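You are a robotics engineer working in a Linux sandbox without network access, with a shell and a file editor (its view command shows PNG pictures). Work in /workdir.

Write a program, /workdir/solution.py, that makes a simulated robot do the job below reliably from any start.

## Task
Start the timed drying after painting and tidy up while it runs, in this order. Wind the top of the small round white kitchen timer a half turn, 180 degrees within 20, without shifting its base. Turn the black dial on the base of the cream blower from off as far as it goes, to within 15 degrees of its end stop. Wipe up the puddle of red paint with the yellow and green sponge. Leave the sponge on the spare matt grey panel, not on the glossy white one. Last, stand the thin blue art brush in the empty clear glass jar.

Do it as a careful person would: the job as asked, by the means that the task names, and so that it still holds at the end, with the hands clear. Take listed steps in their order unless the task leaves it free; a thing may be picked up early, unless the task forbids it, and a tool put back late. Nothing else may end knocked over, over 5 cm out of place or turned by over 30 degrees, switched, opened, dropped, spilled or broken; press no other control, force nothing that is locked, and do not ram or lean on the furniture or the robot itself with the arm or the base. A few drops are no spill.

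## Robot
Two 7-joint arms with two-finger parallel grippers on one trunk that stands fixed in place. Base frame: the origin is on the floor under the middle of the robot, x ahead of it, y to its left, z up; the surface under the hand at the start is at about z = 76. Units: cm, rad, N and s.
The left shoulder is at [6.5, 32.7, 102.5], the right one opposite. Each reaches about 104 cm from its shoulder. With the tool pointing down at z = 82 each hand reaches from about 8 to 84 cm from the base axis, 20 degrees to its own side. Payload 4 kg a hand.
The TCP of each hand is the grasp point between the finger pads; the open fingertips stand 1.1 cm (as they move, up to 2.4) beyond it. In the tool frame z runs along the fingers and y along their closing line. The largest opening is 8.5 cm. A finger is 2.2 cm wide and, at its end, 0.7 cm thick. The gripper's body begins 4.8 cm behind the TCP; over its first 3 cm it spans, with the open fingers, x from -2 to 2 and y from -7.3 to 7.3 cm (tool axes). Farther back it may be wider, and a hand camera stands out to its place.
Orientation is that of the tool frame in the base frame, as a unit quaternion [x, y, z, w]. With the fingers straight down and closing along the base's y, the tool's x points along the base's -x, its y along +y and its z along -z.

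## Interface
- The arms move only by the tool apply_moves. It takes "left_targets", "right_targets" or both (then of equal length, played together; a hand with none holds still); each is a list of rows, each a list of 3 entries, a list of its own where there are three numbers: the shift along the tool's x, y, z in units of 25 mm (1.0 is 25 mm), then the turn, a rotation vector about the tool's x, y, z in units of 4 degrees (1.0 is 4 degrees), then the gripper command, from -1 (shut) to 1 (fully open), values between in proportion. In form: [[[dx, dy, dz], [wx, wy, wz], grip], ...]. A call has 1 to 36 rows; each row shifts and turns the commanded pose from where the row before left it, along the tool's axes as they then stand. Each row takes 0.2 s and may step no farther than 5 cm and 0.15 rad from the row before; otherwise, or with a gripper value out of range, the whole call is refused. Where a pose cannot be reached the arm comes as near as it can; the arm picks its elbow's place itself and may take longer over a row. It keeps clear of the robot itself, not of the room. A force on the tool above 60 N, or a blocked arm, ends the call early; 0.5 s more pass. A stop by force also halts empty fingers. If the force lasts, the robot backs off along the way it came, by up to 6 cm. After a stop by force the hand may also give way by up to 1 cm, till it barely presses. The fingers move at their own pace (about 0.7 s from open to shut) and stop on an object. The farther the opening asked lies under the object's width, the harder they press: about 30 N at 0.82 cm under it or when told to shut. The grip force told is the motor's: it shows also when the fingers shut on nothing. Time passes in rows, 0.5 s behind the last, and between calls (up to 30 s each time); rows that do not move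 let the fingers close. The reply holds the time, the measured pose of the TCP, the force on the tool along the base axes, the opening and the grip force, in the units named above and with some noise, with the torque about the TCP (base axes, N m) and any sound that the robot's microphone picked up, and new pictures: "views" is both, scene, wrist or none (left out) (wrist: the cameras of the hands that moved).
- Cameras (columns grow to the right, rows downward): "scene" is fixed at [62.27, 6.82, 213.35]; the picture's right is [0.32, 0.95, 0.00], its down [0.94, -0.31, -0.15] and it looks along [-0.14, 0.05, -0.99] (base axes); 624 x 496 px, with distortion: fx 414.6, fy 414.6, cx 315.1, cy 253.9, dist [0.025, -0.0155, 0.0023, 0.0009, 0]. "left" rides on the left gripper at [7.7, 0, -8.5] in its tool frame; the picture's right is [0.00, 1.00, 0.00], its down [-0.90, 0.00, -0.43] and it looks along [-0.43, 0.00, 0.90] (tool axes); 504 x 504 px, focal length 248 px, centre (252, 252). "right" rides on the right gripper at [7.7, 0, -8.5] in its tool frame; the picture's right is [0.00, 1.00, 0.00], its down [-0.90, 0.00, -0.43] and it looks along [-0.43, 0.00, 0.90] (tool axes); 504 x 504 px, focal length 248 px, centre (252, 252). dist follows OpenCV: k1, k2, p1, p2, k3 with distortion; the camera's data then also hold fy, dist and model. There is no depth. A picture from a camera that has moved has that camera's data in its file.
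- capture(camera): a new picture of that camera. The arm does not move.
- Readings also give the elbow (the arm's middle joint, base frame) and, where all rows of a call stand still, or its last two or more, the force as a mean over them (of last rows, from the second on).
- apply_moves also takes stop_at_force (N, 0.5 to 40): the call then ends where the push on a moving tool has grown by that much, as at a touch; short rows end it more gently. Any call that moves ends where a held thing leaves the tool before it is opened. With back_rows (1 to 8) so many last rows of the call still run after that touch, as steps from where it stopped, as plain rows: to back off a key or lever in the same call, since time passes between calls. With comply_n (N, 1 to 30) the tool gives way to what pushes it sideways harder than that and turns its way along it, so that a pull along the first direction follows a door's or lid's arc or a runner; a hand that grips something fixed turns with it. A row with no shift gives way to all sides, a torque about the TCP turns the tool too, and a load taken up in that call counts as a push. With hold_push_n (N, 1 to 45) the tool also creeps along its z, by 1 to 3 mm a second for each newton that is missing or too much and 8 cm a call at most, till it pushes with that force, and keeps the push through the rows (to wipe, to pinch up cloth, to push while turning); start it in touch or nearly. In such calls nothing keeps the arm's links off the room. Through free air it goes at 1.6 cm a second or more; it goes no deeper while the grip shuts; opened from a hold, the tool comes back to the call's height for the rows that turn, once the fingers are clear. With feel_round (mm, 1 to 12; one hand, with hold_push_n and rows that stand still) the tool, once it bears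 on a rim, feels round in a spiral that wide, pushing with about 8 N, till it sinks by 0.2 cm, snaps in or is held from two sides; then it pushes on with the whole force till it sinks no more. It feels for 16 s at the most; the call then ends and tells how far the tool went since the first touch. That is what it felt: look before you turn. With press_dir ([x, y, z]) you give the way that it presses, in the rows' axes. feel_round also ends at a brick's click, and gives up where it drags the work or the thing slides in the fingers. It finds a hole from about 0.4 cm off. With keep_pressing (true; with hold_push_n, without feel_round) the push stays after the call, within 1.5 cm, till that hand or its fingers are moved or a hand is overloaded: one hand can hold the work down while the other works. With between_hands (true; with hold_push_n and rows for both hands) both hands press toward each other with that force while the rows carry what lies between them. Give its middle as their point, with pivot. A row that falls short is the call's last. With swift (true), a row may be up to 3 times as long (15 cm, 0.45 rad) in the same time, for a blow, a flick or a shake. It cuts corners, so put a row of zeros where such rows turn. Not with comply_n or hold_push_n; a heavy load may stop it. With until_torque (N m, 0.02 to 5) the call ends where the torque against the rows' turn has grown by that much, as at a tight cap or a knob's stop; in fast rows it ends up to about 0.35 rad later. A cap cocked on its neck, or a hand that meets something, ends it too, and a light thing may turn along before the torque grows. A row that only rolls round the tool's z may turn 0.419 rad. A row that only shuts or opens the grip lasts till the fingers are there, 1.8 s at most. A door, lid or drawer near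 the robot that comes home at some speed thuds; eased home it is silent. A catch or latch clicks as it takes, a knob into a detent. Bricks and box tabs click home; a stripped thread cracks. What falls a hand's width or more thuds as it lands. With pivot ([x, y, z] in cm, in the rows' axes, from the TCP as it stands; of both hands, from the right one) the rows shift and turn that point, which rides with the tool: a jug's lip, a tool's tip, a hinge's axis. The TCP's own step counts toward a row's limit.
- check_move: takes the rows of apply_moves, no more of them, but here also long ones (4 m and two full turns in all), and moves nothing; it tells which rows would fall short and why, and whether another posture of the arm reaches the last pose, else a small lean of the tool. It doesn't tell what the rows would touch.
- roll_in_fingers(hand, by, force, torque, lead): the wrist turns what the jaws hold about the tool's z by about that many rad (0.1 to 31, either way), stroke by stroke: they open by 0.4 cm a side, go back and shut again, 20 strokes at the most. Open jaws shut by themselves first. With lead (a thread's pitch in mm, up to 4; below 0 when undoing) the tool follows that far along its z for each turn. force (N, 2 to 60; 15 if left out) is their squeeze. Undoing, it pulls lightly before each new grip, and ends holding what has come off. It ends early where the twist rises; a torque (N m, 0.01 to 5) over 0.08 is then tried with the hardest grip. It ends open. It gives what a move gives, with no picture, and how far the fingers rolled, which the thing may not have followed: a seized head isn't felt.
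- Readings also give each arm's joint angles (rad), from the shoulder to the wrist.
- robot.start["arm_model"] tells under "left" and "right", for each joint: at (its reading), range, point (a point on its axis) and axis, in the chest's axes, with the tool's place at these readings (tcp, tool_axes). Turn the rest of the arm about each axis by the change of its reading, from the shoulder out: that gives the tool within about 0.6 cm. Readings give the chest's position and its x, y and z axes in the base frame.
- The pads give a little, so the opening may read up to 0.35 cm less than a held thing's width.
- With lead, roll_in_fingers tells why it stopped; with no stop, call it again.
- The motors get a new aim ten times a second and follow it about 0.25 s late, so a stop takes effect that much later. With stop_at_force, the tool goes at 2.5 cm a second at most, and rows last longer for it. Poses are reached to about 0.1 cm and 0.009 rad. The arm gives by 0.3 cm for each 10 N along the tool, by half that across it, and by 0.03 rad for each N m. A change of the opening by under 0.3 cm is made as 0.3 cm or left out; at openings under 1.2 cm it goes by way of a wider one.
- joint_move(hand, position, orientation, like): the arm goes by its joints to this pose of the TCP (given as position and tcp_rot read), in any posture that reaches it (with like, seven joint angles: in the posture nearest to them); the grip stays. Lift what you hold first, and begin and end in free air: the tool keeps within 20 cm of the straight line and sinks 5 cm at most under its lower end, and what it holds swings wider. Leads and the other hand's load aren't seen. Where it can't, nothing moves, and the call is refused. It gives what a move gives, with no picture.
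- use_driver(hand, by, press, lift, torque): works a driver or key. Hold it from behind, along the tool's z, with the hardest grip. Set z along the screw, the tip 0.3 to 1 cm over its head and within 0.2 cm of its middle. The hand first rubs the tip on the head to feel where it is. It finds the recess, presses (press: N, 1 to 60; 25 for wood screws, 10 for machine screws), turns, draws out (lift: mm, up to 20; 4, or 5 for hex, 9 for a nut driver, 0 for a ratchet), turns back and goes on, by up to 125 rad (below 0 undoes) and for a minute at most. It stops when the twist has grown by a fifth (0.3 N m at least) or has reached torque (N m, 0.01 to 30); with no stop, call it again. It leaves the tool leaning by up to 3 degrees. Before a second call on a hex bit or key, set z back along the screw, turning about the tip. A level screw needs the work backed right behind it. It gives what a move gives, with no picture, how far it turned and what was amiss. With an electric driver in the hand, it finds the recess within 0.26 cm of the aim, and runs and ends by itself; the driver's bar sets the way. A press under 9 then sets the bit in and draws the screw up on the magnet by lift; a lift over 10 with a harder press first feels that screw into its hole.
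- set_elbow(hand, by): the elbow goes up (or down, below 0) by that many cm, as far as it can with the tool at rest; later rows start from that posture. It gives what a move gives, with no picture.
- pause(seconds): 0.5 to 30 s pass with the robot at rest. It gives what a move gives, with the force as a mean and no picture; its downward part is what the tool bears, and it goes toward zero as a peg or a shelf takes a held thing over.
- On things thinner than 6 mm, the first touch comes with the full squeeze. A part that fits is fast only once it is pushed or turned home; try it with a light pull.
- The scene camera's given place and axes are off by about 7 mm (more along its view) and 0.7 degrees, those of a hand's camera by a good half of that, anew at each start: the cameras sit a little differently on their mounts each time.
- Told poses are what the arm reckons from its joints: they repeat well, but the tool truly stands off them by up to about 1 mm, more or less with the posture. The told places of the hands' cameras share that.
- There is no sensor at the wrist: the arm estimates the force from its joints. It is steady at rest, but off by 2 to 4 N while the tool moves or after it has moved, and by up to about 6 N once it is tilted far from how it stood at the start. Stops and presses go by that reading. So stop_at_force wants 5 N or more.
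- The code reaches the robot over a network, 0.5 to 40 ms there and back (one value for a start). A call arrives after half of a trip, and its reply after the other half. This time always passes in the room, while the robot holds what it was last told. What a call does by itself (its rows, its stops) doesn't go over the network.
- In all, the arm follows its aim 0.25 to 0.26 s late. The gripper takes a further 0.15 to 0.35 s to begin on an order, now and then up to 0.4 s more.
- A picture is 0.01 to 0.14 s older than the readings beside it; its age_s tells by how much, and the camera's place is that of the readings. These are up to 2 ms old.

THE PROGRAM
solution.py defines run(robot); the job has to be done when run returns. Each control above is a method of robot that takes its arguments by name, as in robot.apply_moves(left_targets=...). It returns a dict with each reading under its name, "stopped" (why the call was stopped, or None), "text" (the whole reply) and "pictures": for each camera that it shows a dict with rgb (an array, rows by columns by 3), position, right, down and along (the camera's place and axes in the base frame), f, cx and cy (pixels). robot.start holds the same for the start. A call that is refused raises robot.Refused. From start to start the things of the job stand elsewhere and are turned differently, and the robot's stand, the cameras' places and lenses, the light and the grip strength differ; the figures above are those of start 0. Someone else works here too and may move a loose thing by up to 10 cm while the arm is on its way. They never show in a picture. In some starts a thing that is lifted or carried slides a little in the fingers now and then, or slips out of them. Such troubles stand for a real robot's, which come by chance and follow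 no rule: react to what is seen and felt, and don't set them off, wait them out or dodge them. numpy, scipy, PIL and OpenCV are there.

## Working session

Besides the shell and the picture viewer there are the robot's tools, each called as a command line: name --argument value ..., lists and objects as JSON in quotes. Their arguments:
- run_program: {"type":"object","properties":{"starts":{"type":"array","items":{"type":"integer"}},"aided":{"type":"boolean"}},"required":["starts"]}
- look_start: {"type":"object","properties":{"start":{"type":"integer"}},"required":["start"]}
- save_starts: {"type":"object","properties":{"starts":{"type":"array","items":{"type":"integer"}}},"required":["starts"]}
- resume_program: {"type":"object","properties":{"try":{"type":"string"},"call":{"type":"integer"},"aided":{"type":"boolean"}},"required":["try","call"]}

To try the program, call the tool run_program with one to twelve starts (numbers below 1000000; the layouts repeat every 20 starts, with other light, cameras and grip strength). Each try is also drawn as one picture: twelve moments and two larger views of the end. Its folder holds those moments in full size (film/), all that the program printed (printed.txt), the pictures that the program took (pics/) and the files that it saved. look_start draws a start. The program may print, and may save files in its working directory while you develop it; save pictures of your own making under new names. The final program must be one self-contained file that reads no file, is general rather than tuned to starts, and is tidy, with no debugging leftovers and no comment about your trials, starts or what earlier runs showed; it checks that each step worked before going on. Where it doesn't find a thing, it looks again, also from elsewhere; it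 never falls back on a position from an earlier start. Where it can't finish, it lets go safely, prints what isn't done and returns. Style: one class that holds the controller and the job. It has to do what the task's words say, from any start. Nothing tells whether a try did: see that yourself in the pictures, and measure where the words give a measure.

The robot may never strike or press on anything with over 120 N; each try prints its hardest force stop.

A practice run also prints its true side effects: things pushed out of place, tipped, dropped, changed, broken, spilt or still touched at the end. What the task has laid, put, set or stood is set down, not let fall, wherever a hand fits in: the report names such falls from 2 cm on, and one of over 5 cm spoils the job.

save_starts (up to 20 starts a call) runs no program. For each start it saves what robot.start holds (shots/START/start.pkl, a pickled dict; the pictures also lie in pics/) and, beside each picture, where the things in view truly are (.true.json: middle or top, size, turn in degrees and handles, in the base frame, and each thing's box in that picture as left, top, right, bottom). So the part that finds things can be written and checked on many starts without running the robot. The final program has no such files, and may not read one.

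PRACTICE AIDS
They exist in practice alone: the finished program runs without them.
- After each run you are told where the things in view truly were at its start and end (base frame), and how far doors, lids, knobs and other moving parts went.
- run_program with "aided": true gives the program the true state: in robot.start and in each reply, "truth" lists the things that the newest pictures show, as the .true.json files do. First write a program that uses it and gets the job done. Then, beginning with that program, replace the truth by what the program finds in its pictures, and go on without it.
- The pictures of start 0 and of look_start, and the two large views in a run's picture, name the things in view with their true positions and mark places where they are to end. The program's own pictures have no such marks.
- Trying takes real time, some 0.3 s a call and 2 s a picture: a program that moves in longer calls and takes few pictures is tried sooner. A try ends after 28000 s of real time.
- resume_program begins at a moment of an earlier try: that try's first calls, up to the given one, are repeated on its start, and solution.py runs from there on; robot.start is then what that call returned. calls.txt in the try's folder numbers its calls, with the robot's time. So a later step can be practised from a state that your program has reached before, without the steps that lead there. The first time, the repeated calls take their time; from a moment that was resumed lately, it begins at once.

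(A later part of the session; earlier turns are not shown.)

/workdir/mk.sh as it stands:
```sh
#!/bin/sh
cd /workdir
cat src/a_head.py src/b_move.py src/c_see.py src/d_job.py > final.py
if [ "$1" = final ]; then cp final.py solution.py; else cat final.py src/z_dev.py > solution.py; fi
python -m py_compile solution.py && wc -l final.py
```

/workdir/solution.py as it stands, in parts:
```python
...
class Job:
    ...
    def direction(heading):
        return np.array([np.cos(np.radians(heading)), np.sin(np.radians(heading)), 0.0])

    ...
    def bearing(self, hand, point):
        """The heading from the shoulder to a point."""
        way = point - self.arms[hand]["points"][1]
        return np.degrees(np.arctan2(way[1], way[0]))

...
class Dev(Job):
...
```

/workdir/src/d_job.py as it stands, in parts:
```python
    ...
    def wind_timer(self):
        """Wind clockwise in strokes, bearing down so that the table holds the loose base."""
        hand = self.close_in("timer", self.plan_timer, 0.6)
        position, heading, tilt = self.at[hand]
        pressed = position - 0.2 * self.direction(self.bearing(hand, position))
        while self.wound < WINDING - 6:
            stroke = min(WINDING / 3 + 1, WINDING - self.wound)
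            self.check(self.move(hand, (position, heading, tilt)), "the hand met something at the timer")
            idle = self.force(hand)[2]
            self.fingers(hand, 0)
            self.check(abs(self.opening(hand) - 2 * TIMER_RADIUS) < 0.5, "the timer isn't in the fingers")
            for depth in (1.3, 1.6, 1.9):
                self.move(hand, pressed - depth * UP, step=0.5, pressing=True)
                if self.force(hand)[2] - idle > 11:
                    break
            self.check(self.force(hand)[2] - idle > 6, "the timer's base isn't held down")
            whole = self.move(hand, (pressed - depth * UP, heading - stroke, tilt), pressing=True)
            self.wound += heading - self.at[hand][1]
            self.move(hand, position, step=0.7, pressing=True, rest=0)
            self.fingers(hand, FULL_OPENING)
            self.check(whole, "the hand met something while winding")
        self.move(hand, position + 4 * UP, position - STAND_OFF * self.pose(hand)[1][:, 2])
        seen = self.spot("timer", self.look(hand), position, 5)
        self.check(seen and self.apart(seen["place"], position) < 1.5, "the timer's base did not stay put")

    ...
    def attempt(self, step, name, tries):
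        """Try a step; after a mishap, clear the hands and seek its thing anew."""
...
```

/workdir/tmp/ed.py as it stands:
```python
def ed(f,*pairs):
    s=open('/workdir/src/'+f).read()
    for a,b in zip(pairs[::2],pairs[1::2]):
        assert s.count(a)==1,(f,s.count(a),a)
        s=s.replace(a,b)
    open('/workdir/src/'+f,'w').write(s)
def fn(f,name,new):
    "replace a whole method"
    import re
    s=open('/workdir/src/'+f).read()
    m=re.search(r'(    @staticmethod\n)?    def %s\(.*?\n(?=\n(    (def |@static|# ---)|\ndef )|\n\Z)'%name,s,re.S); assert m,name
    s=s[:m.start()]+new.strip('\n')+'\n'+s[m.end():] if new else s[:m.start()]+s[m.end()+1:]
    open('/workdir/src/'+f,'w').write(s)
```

```bash
cd /workdir; cat > tmp/e.py <<'E'
from ed import *
ed('d_job.py','for depth in (1.3, 1.6, 1.9):','for depth in (1.7, 2.0, 2.3, 2.6):','idle > 11:','idle > 19:','idle > 6, "the timer','idle > 10, "the timer',
'pressed = position - 0.2 * self.direction(self.bearing(hand, position))','pressed = position - tilt / 70 * self.direction(self.bearing(hand, position))')
E
(cd tmp; python e.py); ./mk.sh; cat >> solution.py <<'E'
def run(robot):
    j = Dev(robot); j.attempt(j.survey, None, 1); j.attempt(j.wind_timer, 'timer', 1)
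E
tmp/L 019_start31 'STEP wind' 'STEP turn' | grep -v LOOK | cut -c1-150 | head -24
```

```text
1148 final.py
STEP wind_timer 55.3
 t=78.9 l n=13 p=[60.01 23.33 95.24] h=21.5 t=-0.2 F=[1.4, 0.7, -0.9] w=8.51 g=0.0 
 t=79.6 l n=1 p=[60. 23.36 95.27] h=21.5 t=-0.2 F=[1.3, 0.7, -0.8] w=8.51 g=0.0 
 SPOT timer v11 [59.99 23.31] s=0.91 h=0 err [-0.21 0.11]
 t=81.2 l n=5 p=[59.97 23.28 86.73] h=22.4 t=-0.1 F=[1.5, 0.8, 0.2] w=8.51 g=0.0 
 SPOT timer v12 [60. 23.27] s=0.87 h=0 err [-0.2 0.07]
 t=82.1 l n=1 p=[60.09 23.25 86.66] h=21.9 t=0.3 F=[0.8, -0.2, 0.2] w=8.51 g=0.1 
 t=84.6 l n=10 p=[59.99 23.28 82.2 ] h=21.9 t=-0.1 F=[1.0, -0.8, 0.7] w=8.51 g=0.1 {'stop_at_force': 6} 
 SPOT timer v13 [59.81 23.18] s=0.78 h=0 err [-0.39 -0.02]
 t=85.6 l n=2 p=[59.79 23.26 82.24] h=21.9 t=-0.0 F=[2.0, -0.7, 1.5] w=8.51 g=0.1 
 t=86.5 l n=2 p=[59.86 23.13 82.13] h=21.9 t=-0.0 F=[1.3, 0.2, 0.8] w=8.51 g=0.1 
 t=88.1 l n=1 p=[59.86 23.16 82.22] h=21.9 t=0.2 F=[0.6, 1.7, 2.5] w=6.22 g=19.4 
 t=89.4 l n=4 p=[59.87 23.18 81.92] h=21.9 t=0.8 F=[-0.6, 1.4, 16.6] w=6.22 g=19.8 
 t=91.9 l n=10 p=[59.93 23.44 81.77] h=-43.7 t=0.4 F=[0.9, 3.0, 14.6] w=6.22 g=19.9 
 t=93.0 l n=2 p=[59.71 23.2 82.07] h=-43.9 t=0.1 F=[-0.5, -0.2, -1.8] w=6.22 g=20.0 
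 t=94.3 l n=1 p=[59.72 23.2 82.17] h=-43.9 t=0.1 F=[-0.4, -0.5, -2.3] w=8.51 g=0.2 
 t=96.8 l n=10 p=[59.7 23.18 82.15] h=21.8 t=0.1 F=[0.8, 0.4, 0.0] w=8.51 g=0.1 
 t=98.6 l n=1 p=[59.77 23.17 82.2 ] h=21.8 t=0.2 F=[0.7, -1.2, -0.4] w=6.1 g=20.0 
 t=99.9 l n=4 p=[59.84 23.18 81.93] h=21.9 t=0.3 F=[-1.2, -0.5, 17.0] w=6.1 g=19.5 
 t=102.4 l n=10 p=[59.83 23.15 81.84] h=-43.7 t=0.4 F=[-0.5, 0.6, 14.9] w=6.1 g=19.5 
 t=103.3 l n=2 p=[59.77 23.24 82.07] h=-43.8 t=-0.1 F=[1.8, 1.0, -2.1] w=6.1 g=19.8 
 t=104.4 l n=1 p=[59.78 23.24 82.19] h=-44.3 t=-0.1 F=[0.7, 0.4, -1.2] w=8.51 g=0.0 
 t=106.9 l n=10 p=[59.82 23.19 82.17] h=22.0 t=-0.1 F=[0.1, -0.2, -0.1] w=8.51 g=0.1 
 t=108.5 l n=1 p=[59.78 23.21 82.19] h=22.0 t=-0.1 F=[-1.5, 0.6, 2.7] w=6.22 g=19.9 
```

run_program --starts '[35,31,25,23,29]' --aided true

```text
start 35: the program ran to its end; ended at 118 s after 58 calls; force stops 0; side effects: sponge was laid on the spill, not wiped over it; picture: runs/020_start35/film.png
truly, at the start (base frame, cm): dial middle [77.1, 3.5, 80.8], turned to 0.0 degrees (shut 0.0, open 355.0); blower dial middle [91.8, 5.9, 81.3], turned to -0.0 degrees (shut 0.0, open 100.0); sponge middle [25.8, -11.6, 77.6]; bare panel top [32.9, -37.4, 76.8], turned -97.0 degrees; art brush middle [37.9, 42.7, 76.5], turned 86.0 degrees; rinsing jar middle [27.0, 12.5, 80.7], turned -149.0 degrees; large long pebble middle [49.2, -8.1, 76.8], turned 97.0 degrees; large long pebble middle [49.5, -10.8, 76.8], turned -49.0 degrees; speckled round pebble middle [49.7, -4.6, 76.8], turned -159.0 degrees; round pebble middle [50.6, -9.9, 76.7], turned -37.0 degrees; large angular pebble middle [50.8, -6.7, 77.0], turned 99.0 degrees; round pebble middle [49.5, -2.4, 77.0], turned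 125.0 degrees; large speckled angular pebble middle [50.0, -18.4, 77.0], turned 53.0 degrees; veined round pebble middle [49.1, 6.0, 76.7], turned 66.0 degrees; large veined round pebble middle [52.3, -8.6, 76.9], turned 54.0 degrees; angular pebble middle [52.3, -10.7, 76.8], turned 97.0 degrees
truly, at the end (base frame, cm): dial middle [77.4, 3.6, 80.8], turned to 189.9 degrees (shut 0.0, open 355.0); blower dial middle [91.8, 5.9, 81.3], turned to -0.0 degrees (shut 0.0, open 100.0); sponge middle [25.8, -11.6, 77.6]; bare panel top [32.9, -37.4, 76.8], turned -97.0 degrees; art brush middle [37.9, 42.7, 76.5], turned 86.0 degrees; rinsing jar middle [27.0, 12.5, 80.7], turned -149.0 degrees; kitchen timer middle [77.4, 3.6, 77.7], turned 146.0 degrees; speckled round pebble middle [62.3, 6.2, 76.8], turned 62.0 degrees; veined angular pebble middle [62.3, 2.8, 76.8], turned -55.0 degrees; veined chipped pebble middle [61.3, 4.4, 76.8], turned -166.0 degrees; speckled angular pebble middle [60.6, 6.8, 76.8], turned -110.0 degrees; veined angular pebble middle [61.6, 1.4, 76.9], turned 167.0 degrees; speckled round pebble middle [62.4, -0.1, 76.8], turned 71.0 degrees; veined angular pebble middle [59.5, 5.6, 76.8], turned 143.0 degrees; large long pebble middle [59.8, 3.4, 76.8], turned 128.0 degrees; round pebble middle [60.2, 0.9, 76.7], turned 120.0 degrees
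truly, parts that move: dial turns from 0 (shut) to 355 (open) degrees: 0 at the start, 0 to 191.5 on the way, 189.9 at the end; blower dial turns from 0 (shut) to 100 (open) degrees: -0 at the start, -0 to -0 on the way, -0 at the end

start 31: the program ran to its end; ended at 124 s after 61 calls; force stops 0; side effects: sponge was laid on the spill, not wiped over it; picture: runs/020_start31/film.png
truly, at the start (base frame, cm): dial middle [60.2, 23.2, 80.8], turned to 0.0 degrees (shut 0.0, open 355.0); blower dial middle [91.8, 10.9, 81.3], turned to -0.0 degrees (shut 0.0, open 100.0); sponge middle [31.9, -5.6, 77.6]; bare panel top [31.4, -34.4, 76.8], turned -166.0 degrees; art brush middle [42.5, 62.0, 76.5], turned 142.0 degrees; rinsing jar middle [24.0, 35.6, 80.7], turned 175.0 degrees; large long pebble middle [49.2, -3.1, 76.8], turned 97.0 degrees; large long pebble middle [49.5, -5.8, 76.8], turned -49.0 degrees; speckled round pebble middle [49.7, 0.4, 76.8], turned -159.0 degrees; large angular pebble middle [50.8, -1.7, 77.0], turned 99.0 degrees; round pebble middle [50.6, -4.9, 76.7], turned -37.0 degrees; round pebble middle [49.5, 2.6, 77.0], turned 125.0 degrees; small veined angular pebble middle [49.8, -11.4, 76.8], turned 37.0 degrees; large veined round pebble middle [52.3, -3.6, 76.9], turned 54.0 degrees; angular pebble middle [52.3, -5.7, 76.8], turned 97.0 degrees; round pebble middle [51.8, 0.3, 76.8], turned -108.0 degrees
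truly, at the end (base frame, cm): dial middle [59.0, 22.6, 80.8], turned to 2.9 degrees (shut 0.0, open 355.0); blower dial middle [91.8, 10.9, 81.3], turned to -0.0 degrees (shut 0.0, open 100.0); sponge middle [31.9, -5.6, 77.6]; bare panel top [31.4, -34.4, 76.8], turned -166.0 degrees; art brush middle [42.5, 62.0, 76.5], turned 142.0 degrees; rinsing jar middle [24.0, 35.6, 80.7], turned 175.0 degrees; kitchen timer middle [59.0, 22.6, 77.7], turned -131.0 degrees; small round pebble middle [58.9, 12.0, 76.7], turned -137.0 degrees; speckled angular pebble middle [60.6, 11.8, 76.8], turned -110.0 degrees; long pebble middle [56.8, 12.1, 76.6], turned -156.0 degrees; speckled round pebble middle [62.3, 11.2, 76.8], turned 62.0 degrees; long pebble middle [58.0, 11.2, 76.7], turned 101.0 degrees; long pebble middle [55.2, 12.0, 76.7], turned 14.0 degrees; veined angular pebble middle [59.5, 10.6, 76.8], turned 143.0 degrees; speckled chipped pebble middle [56.3, 10.7, 76.8], turned 171.0 degrees; large angular pebble middle [52.9, 10.9, 77.1], turned -136.0 degrees
truly, parts that move: dial turns from 0 (shut) to 355 (open) degrees: 0 at the start, 0 to 3.2 on the way, 2.9 at the end; blower dial turns from 0 (shut) to 100 (open) degrees: -0 at the start, -0 to -0 on the way, -0 at the end

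start 25: the program ran to its end; ended at 119 s after 57 calls; force stops 0; side effects: sponge was laid on the spill, not wiped over it; picture: runs/020_start25/film.png
truly, at the start (base frame, cm): dial middle [75.7, -7.4, 80.8], turned to 0.0 degrees (shut 0.0, open 355.0); blower dial middle [91.8, 5.9, 81.3], turned to -0.0 degrees (shut 0.0, open 100.0); sponge middle [36.9, -10.2, 77.6]; bare panel top [35.1, -42.8, 76.8], turned -8.0 degrees; art brush middle [43.2, 60.0, 76.5], turned 77.0 degrees; rinsing jar middle [31.1, 23.0, 80.7], turned 34.0 degrees; veined round pebble middle [49.1, 6.0, 76.7], turned 66.0 degrees; chipped pebble middle [50.6, 6.0, 76.8], turned 111.0 degrees; round pebble middle [50.0, 4.4, 76.9], turned -29.0 degrees; large angular pebble middle [52.9, 5.9, 77.1], turned -136.0 degrees; veined angular pebble middle [51.9, 3.6, 76.7], turned 40.0 degrees; speckled round pebble middle [50.0, 2.7, 76.7], turned -142.0 degrees; angular pebble middle [54.7, 5.0, 76.8], turned 112.0 degrees; angular pebble middle [53.7, 3.5, 76.9], turned -60.0 degrees; speckled chipped pebble middle [56.3, 5.7, 76.8], turned 171.0 degrees; speckled long pebble middle [51.2, 2.1, 76.6], turned 34.0 degrees
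truly, at the end (base frame, cm): dial middle [75.7, -7.6, 80.8], turned to 192.5 degrees (shut 0.0, open 355.0); blower dial middle [91.8, 5.9, 81.3], turned to -0.0 degrees (shut 0.0, open 100.0); sponge middle [36.9, -10.2, 77.6]; art brush middle [43.2, 60.0, 76.5], turned 77.0 degrees; rinsing jar middle [31.1, 23.0, 80.7], turned 34.0 degrees; kitchen timer middle [75.7, -7.6, 77.7], turned 153.0 degrees; lid middle [86.0, -17.0, 84.6], turned -90.0 degrees; small veined angular pebble middle [62.3, -5.8, 76.7], turned -66.0 degrees; veined angular pebble middle [62.4, -11.0, 76.7], turned -44.0 degrees; round pebble middle [61.6, -9.4, 76.9], turned 4.0 degrees; large speckled angular pebble middle [61.2, -7.0, 76.9], turned 99.0 degrees; speckled round pebble middle [61.3, -4.3, 77.0], turned -109.0 degrees; gravel cup middle [73.0, -23.0, 80.3], turned -90.0 degrees; round pebble middle [61.8, -2.2, 76.8], turned 173.0 degrees; small round pebble middle [61.8, -12.1, 76.6], turned 109.0 degrees; speckled round pebble middle [62.4, -0.1, 76.8], turned 71.0 degrees
truly, parts that move: dial turns from 0 (shut) to 355 (open) degrees: 0 at the start, 0 to 192.8 on the way, 192.5 at the end; blower dial turns from 0 (shut) to 100 (open) degrees: -0 at the start, -0 to -0 on the way, -0 at the end

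start 23: the program ran to its end; ended at 124 s after 56 calls; force stops 0; side effects: sponge was laid on the spill, not wiped over it; picture: runs/020_start23/film.png
truly, at the start (base frame, cm): dial middle [71.0, -6.0, 80.8], turned to 0.0 degrees (shut 0.0, open 355.0); blower dial middle [91.8, 5.9, 81.3], turned to -0.0 degrees (shut 0.0, open 100.0); sponge middle [25.2, 10.1, 77.6]; bare panel top [33.1, -26.5, 76.8], turned 82.0 degrees; art brush middle [33.0, 36.1, 76.5], turned -22.0 degrees; rinsing jar middle [41.4, 22.8, 80.7], turned -12.0 degrees; measuring jug middle [73.0, -68.0, 98.2], turned -30.0 degrees; sorting dish middle [55.0, -43.5, 77.4], turned -90.0 degrees; veined round pebble middle [49.1, 6.0, 76.7], turned 66.0 degrees; chipped pebble middle [50.6, 6.0, 76.8], turned 111.0 degrees; round pebble middle [49.4, -34.8, 76.7], turned 66.0 degrees; round pebble middle [50.0, 4.4, 76.9], turned -29.0 degrees; round pebble middle [52.3, -35.0, 76.8], turned 47.0 degrees; large angular pebble middle [52.9, 5.9, 77.1], turned -136.0 degrees; veined angular pebble middle [50.9, -34.0, 76.9], turned 114.0 degrees; veined round pebble middle [54.1, -34.6, 77.0], turned -78.0 degrees
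truly, at the end (base frame, cm): dial middle [70.8, -6.0, 80.8], turned to 188.1 degrees (shut 0.0, open 355.0); blower dial middle [91.8, 5.9, 81.3], turned to -0.0 degrees (shut 0.0, open 100.0); sponge middle [25.2, 10.1, 77.6]; art brush middle [33.0, 36.1, 76.5], turned -22.0 degrees; rinsing jar middle [41.4, 22.8, 80.7], turned -12.0 degrees; small veined angular pebble middle [62.3, -5.8, 76.7], turned -66.0 degrees; small round pebble middle [62.7, -3.3, 76.6], turned 93.0 degrees; small round pebble middle [62.6, -8.1, 76.6], turned 116.0 degrees; speckled round pebble middle [61.3, -4.3, 77.0], turned -109.0 degrees; large speckled angular pebble middle [61.2, -7.0, 76.9], turned 99.0 degrees; round pebble middle [61.8, -2.2, 76.8], turned 173.0 degrees; round pebble middle [61.6, -9.4, 76.9], turned 4.0 degrees; speckled round pebble middle [62.4, -0.1, 76.8], turned 71.0 degrees; veined angular pebble middle [62.4, -11.0, 76.7], turned -44.0 degrees; angular pebble middle [60.2, -2.7, 76.7], turned 149.0 degrees; speckled chipped pebble middle [60.5, -0.9, 77.0], turned -149.0 degrees
truly, parts that move: dial turns from 0 (shut) to 355 (open) degrees: 0 at the start, 0 to 189.4 on the way, 188.1 at the end; blower dial turns from 0 (shut) to 100 (open) degrees: -0 at the start, -0 to -0 on the way, -0 at the end

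start 29: the program ran to its end; ended at 120 s after 55 calls; force stops 0; side effects: sponge was laid on the spill, not wiped over it; picture: runs/020_start29/film.png
truly, at the start (base frame, cm): dial middle [70.0, -7.0, 80.8], turned to 0.0 degrees (shut 0.0, open 355.0); blower dial middle [91.8, 10.9, 81.3], turned to -0.0 degrees (shut 0.0, open 100.0); sponge middle [26.4, -0.3, 77.6]; bare panel top [36.7, -33.2, 76.8], turned -170.0 degrees; art brush middle [41.5, 59.0, 76.5], turned 144.0 degrees; rinsing jar middle [39.2, 22.0, 80.7], turned -42.0 degrees; large long pebble middle [49.5, -5.8, 76.8], turned -49.0 degrees; large long pebble middle [49.2, -3.1, 76.8], turned 97.0 degrees; round pebble middle [50.6, -4.9, 76.7], turned -37.0 degrees; large speckled angular pebble middle [50.0, -13.4, 77.0], turned 53.0 degrees; large angular pebble middle [50.8, -1.7, 77.0], turned 99.0 degrees; speckled round pebble middle [49.7, 0.4, 76.8], turned -159.0 degrees; veined round pebble middle [49.1, 11.0, 76.7], turned 66.0 degrees; round pebble middle [49.5, 2.6, 77.0], turned 125.0 degrees; angular pebble middle [52.3, -5.7, 76.8], turned 97.0 degrees; large veined round pebble middle [52.3, -3.6, 76.9], turned 54.0 degrees
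truly, at the end (base frame, cm): dial middle [70.1, -7.0, 80.8], turned to 190.1 degrees (shut 0.0, open 355.0); blower dial middle [91.8, 10.9, 81.3], turned to -0.0 degrees (shut 0.0, open 100.0); sponge middle [26.4, -0.3, 77.6]; art brush middle [41.5, 59.0, 76.5], turned 144.0 degrees; rinsing jar middle [39.2, 22.0, 80.7], turned -42.0 degrees; kitchen timer middle [70.1, -7.0, 77.7], turned -12.0 degrees; veined angular pebble middle [62.4, -6.0, 76.7], turned -44.0 degrees; round pebble middle [61.6, -4.4, 76.9], turned 4.0 degrees; small round pebble middle [61.8, -7.1, 76.6], turned 109.0 degrees; small round pebble middle [62.6, -3.1, 76.6], turned 116.0 degrees; large angular pebble middle [60.3, -6.5, 76.9], turned 79.0 degrees; gravel cup middle [73.0, -18.0, 80.3], turned -90.0 degrees; large speckled angular pebble middle [61.2, -2.0, 76.9], turned 99.0 degrees; chipped pebble middle [59.6, -4.0, 77.0], turned 69.0 degrees; small round pebble middle [61.6, -11.7, 76.6], turned -152.0 degrees; small angular pebble middle [62.1, -12.5, 76.7], turned -178.0 degrees
truly, parts that move: dial turns from 0 (shut) to 355 (open) degrees: 0 at the start, 0 to 190.6 on the way, 190.1 at the end; blower dial turns from 0 (shut) to 100 (open) degrees: -0 at the start, -0 to -0 on the way, -0 at the end
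```

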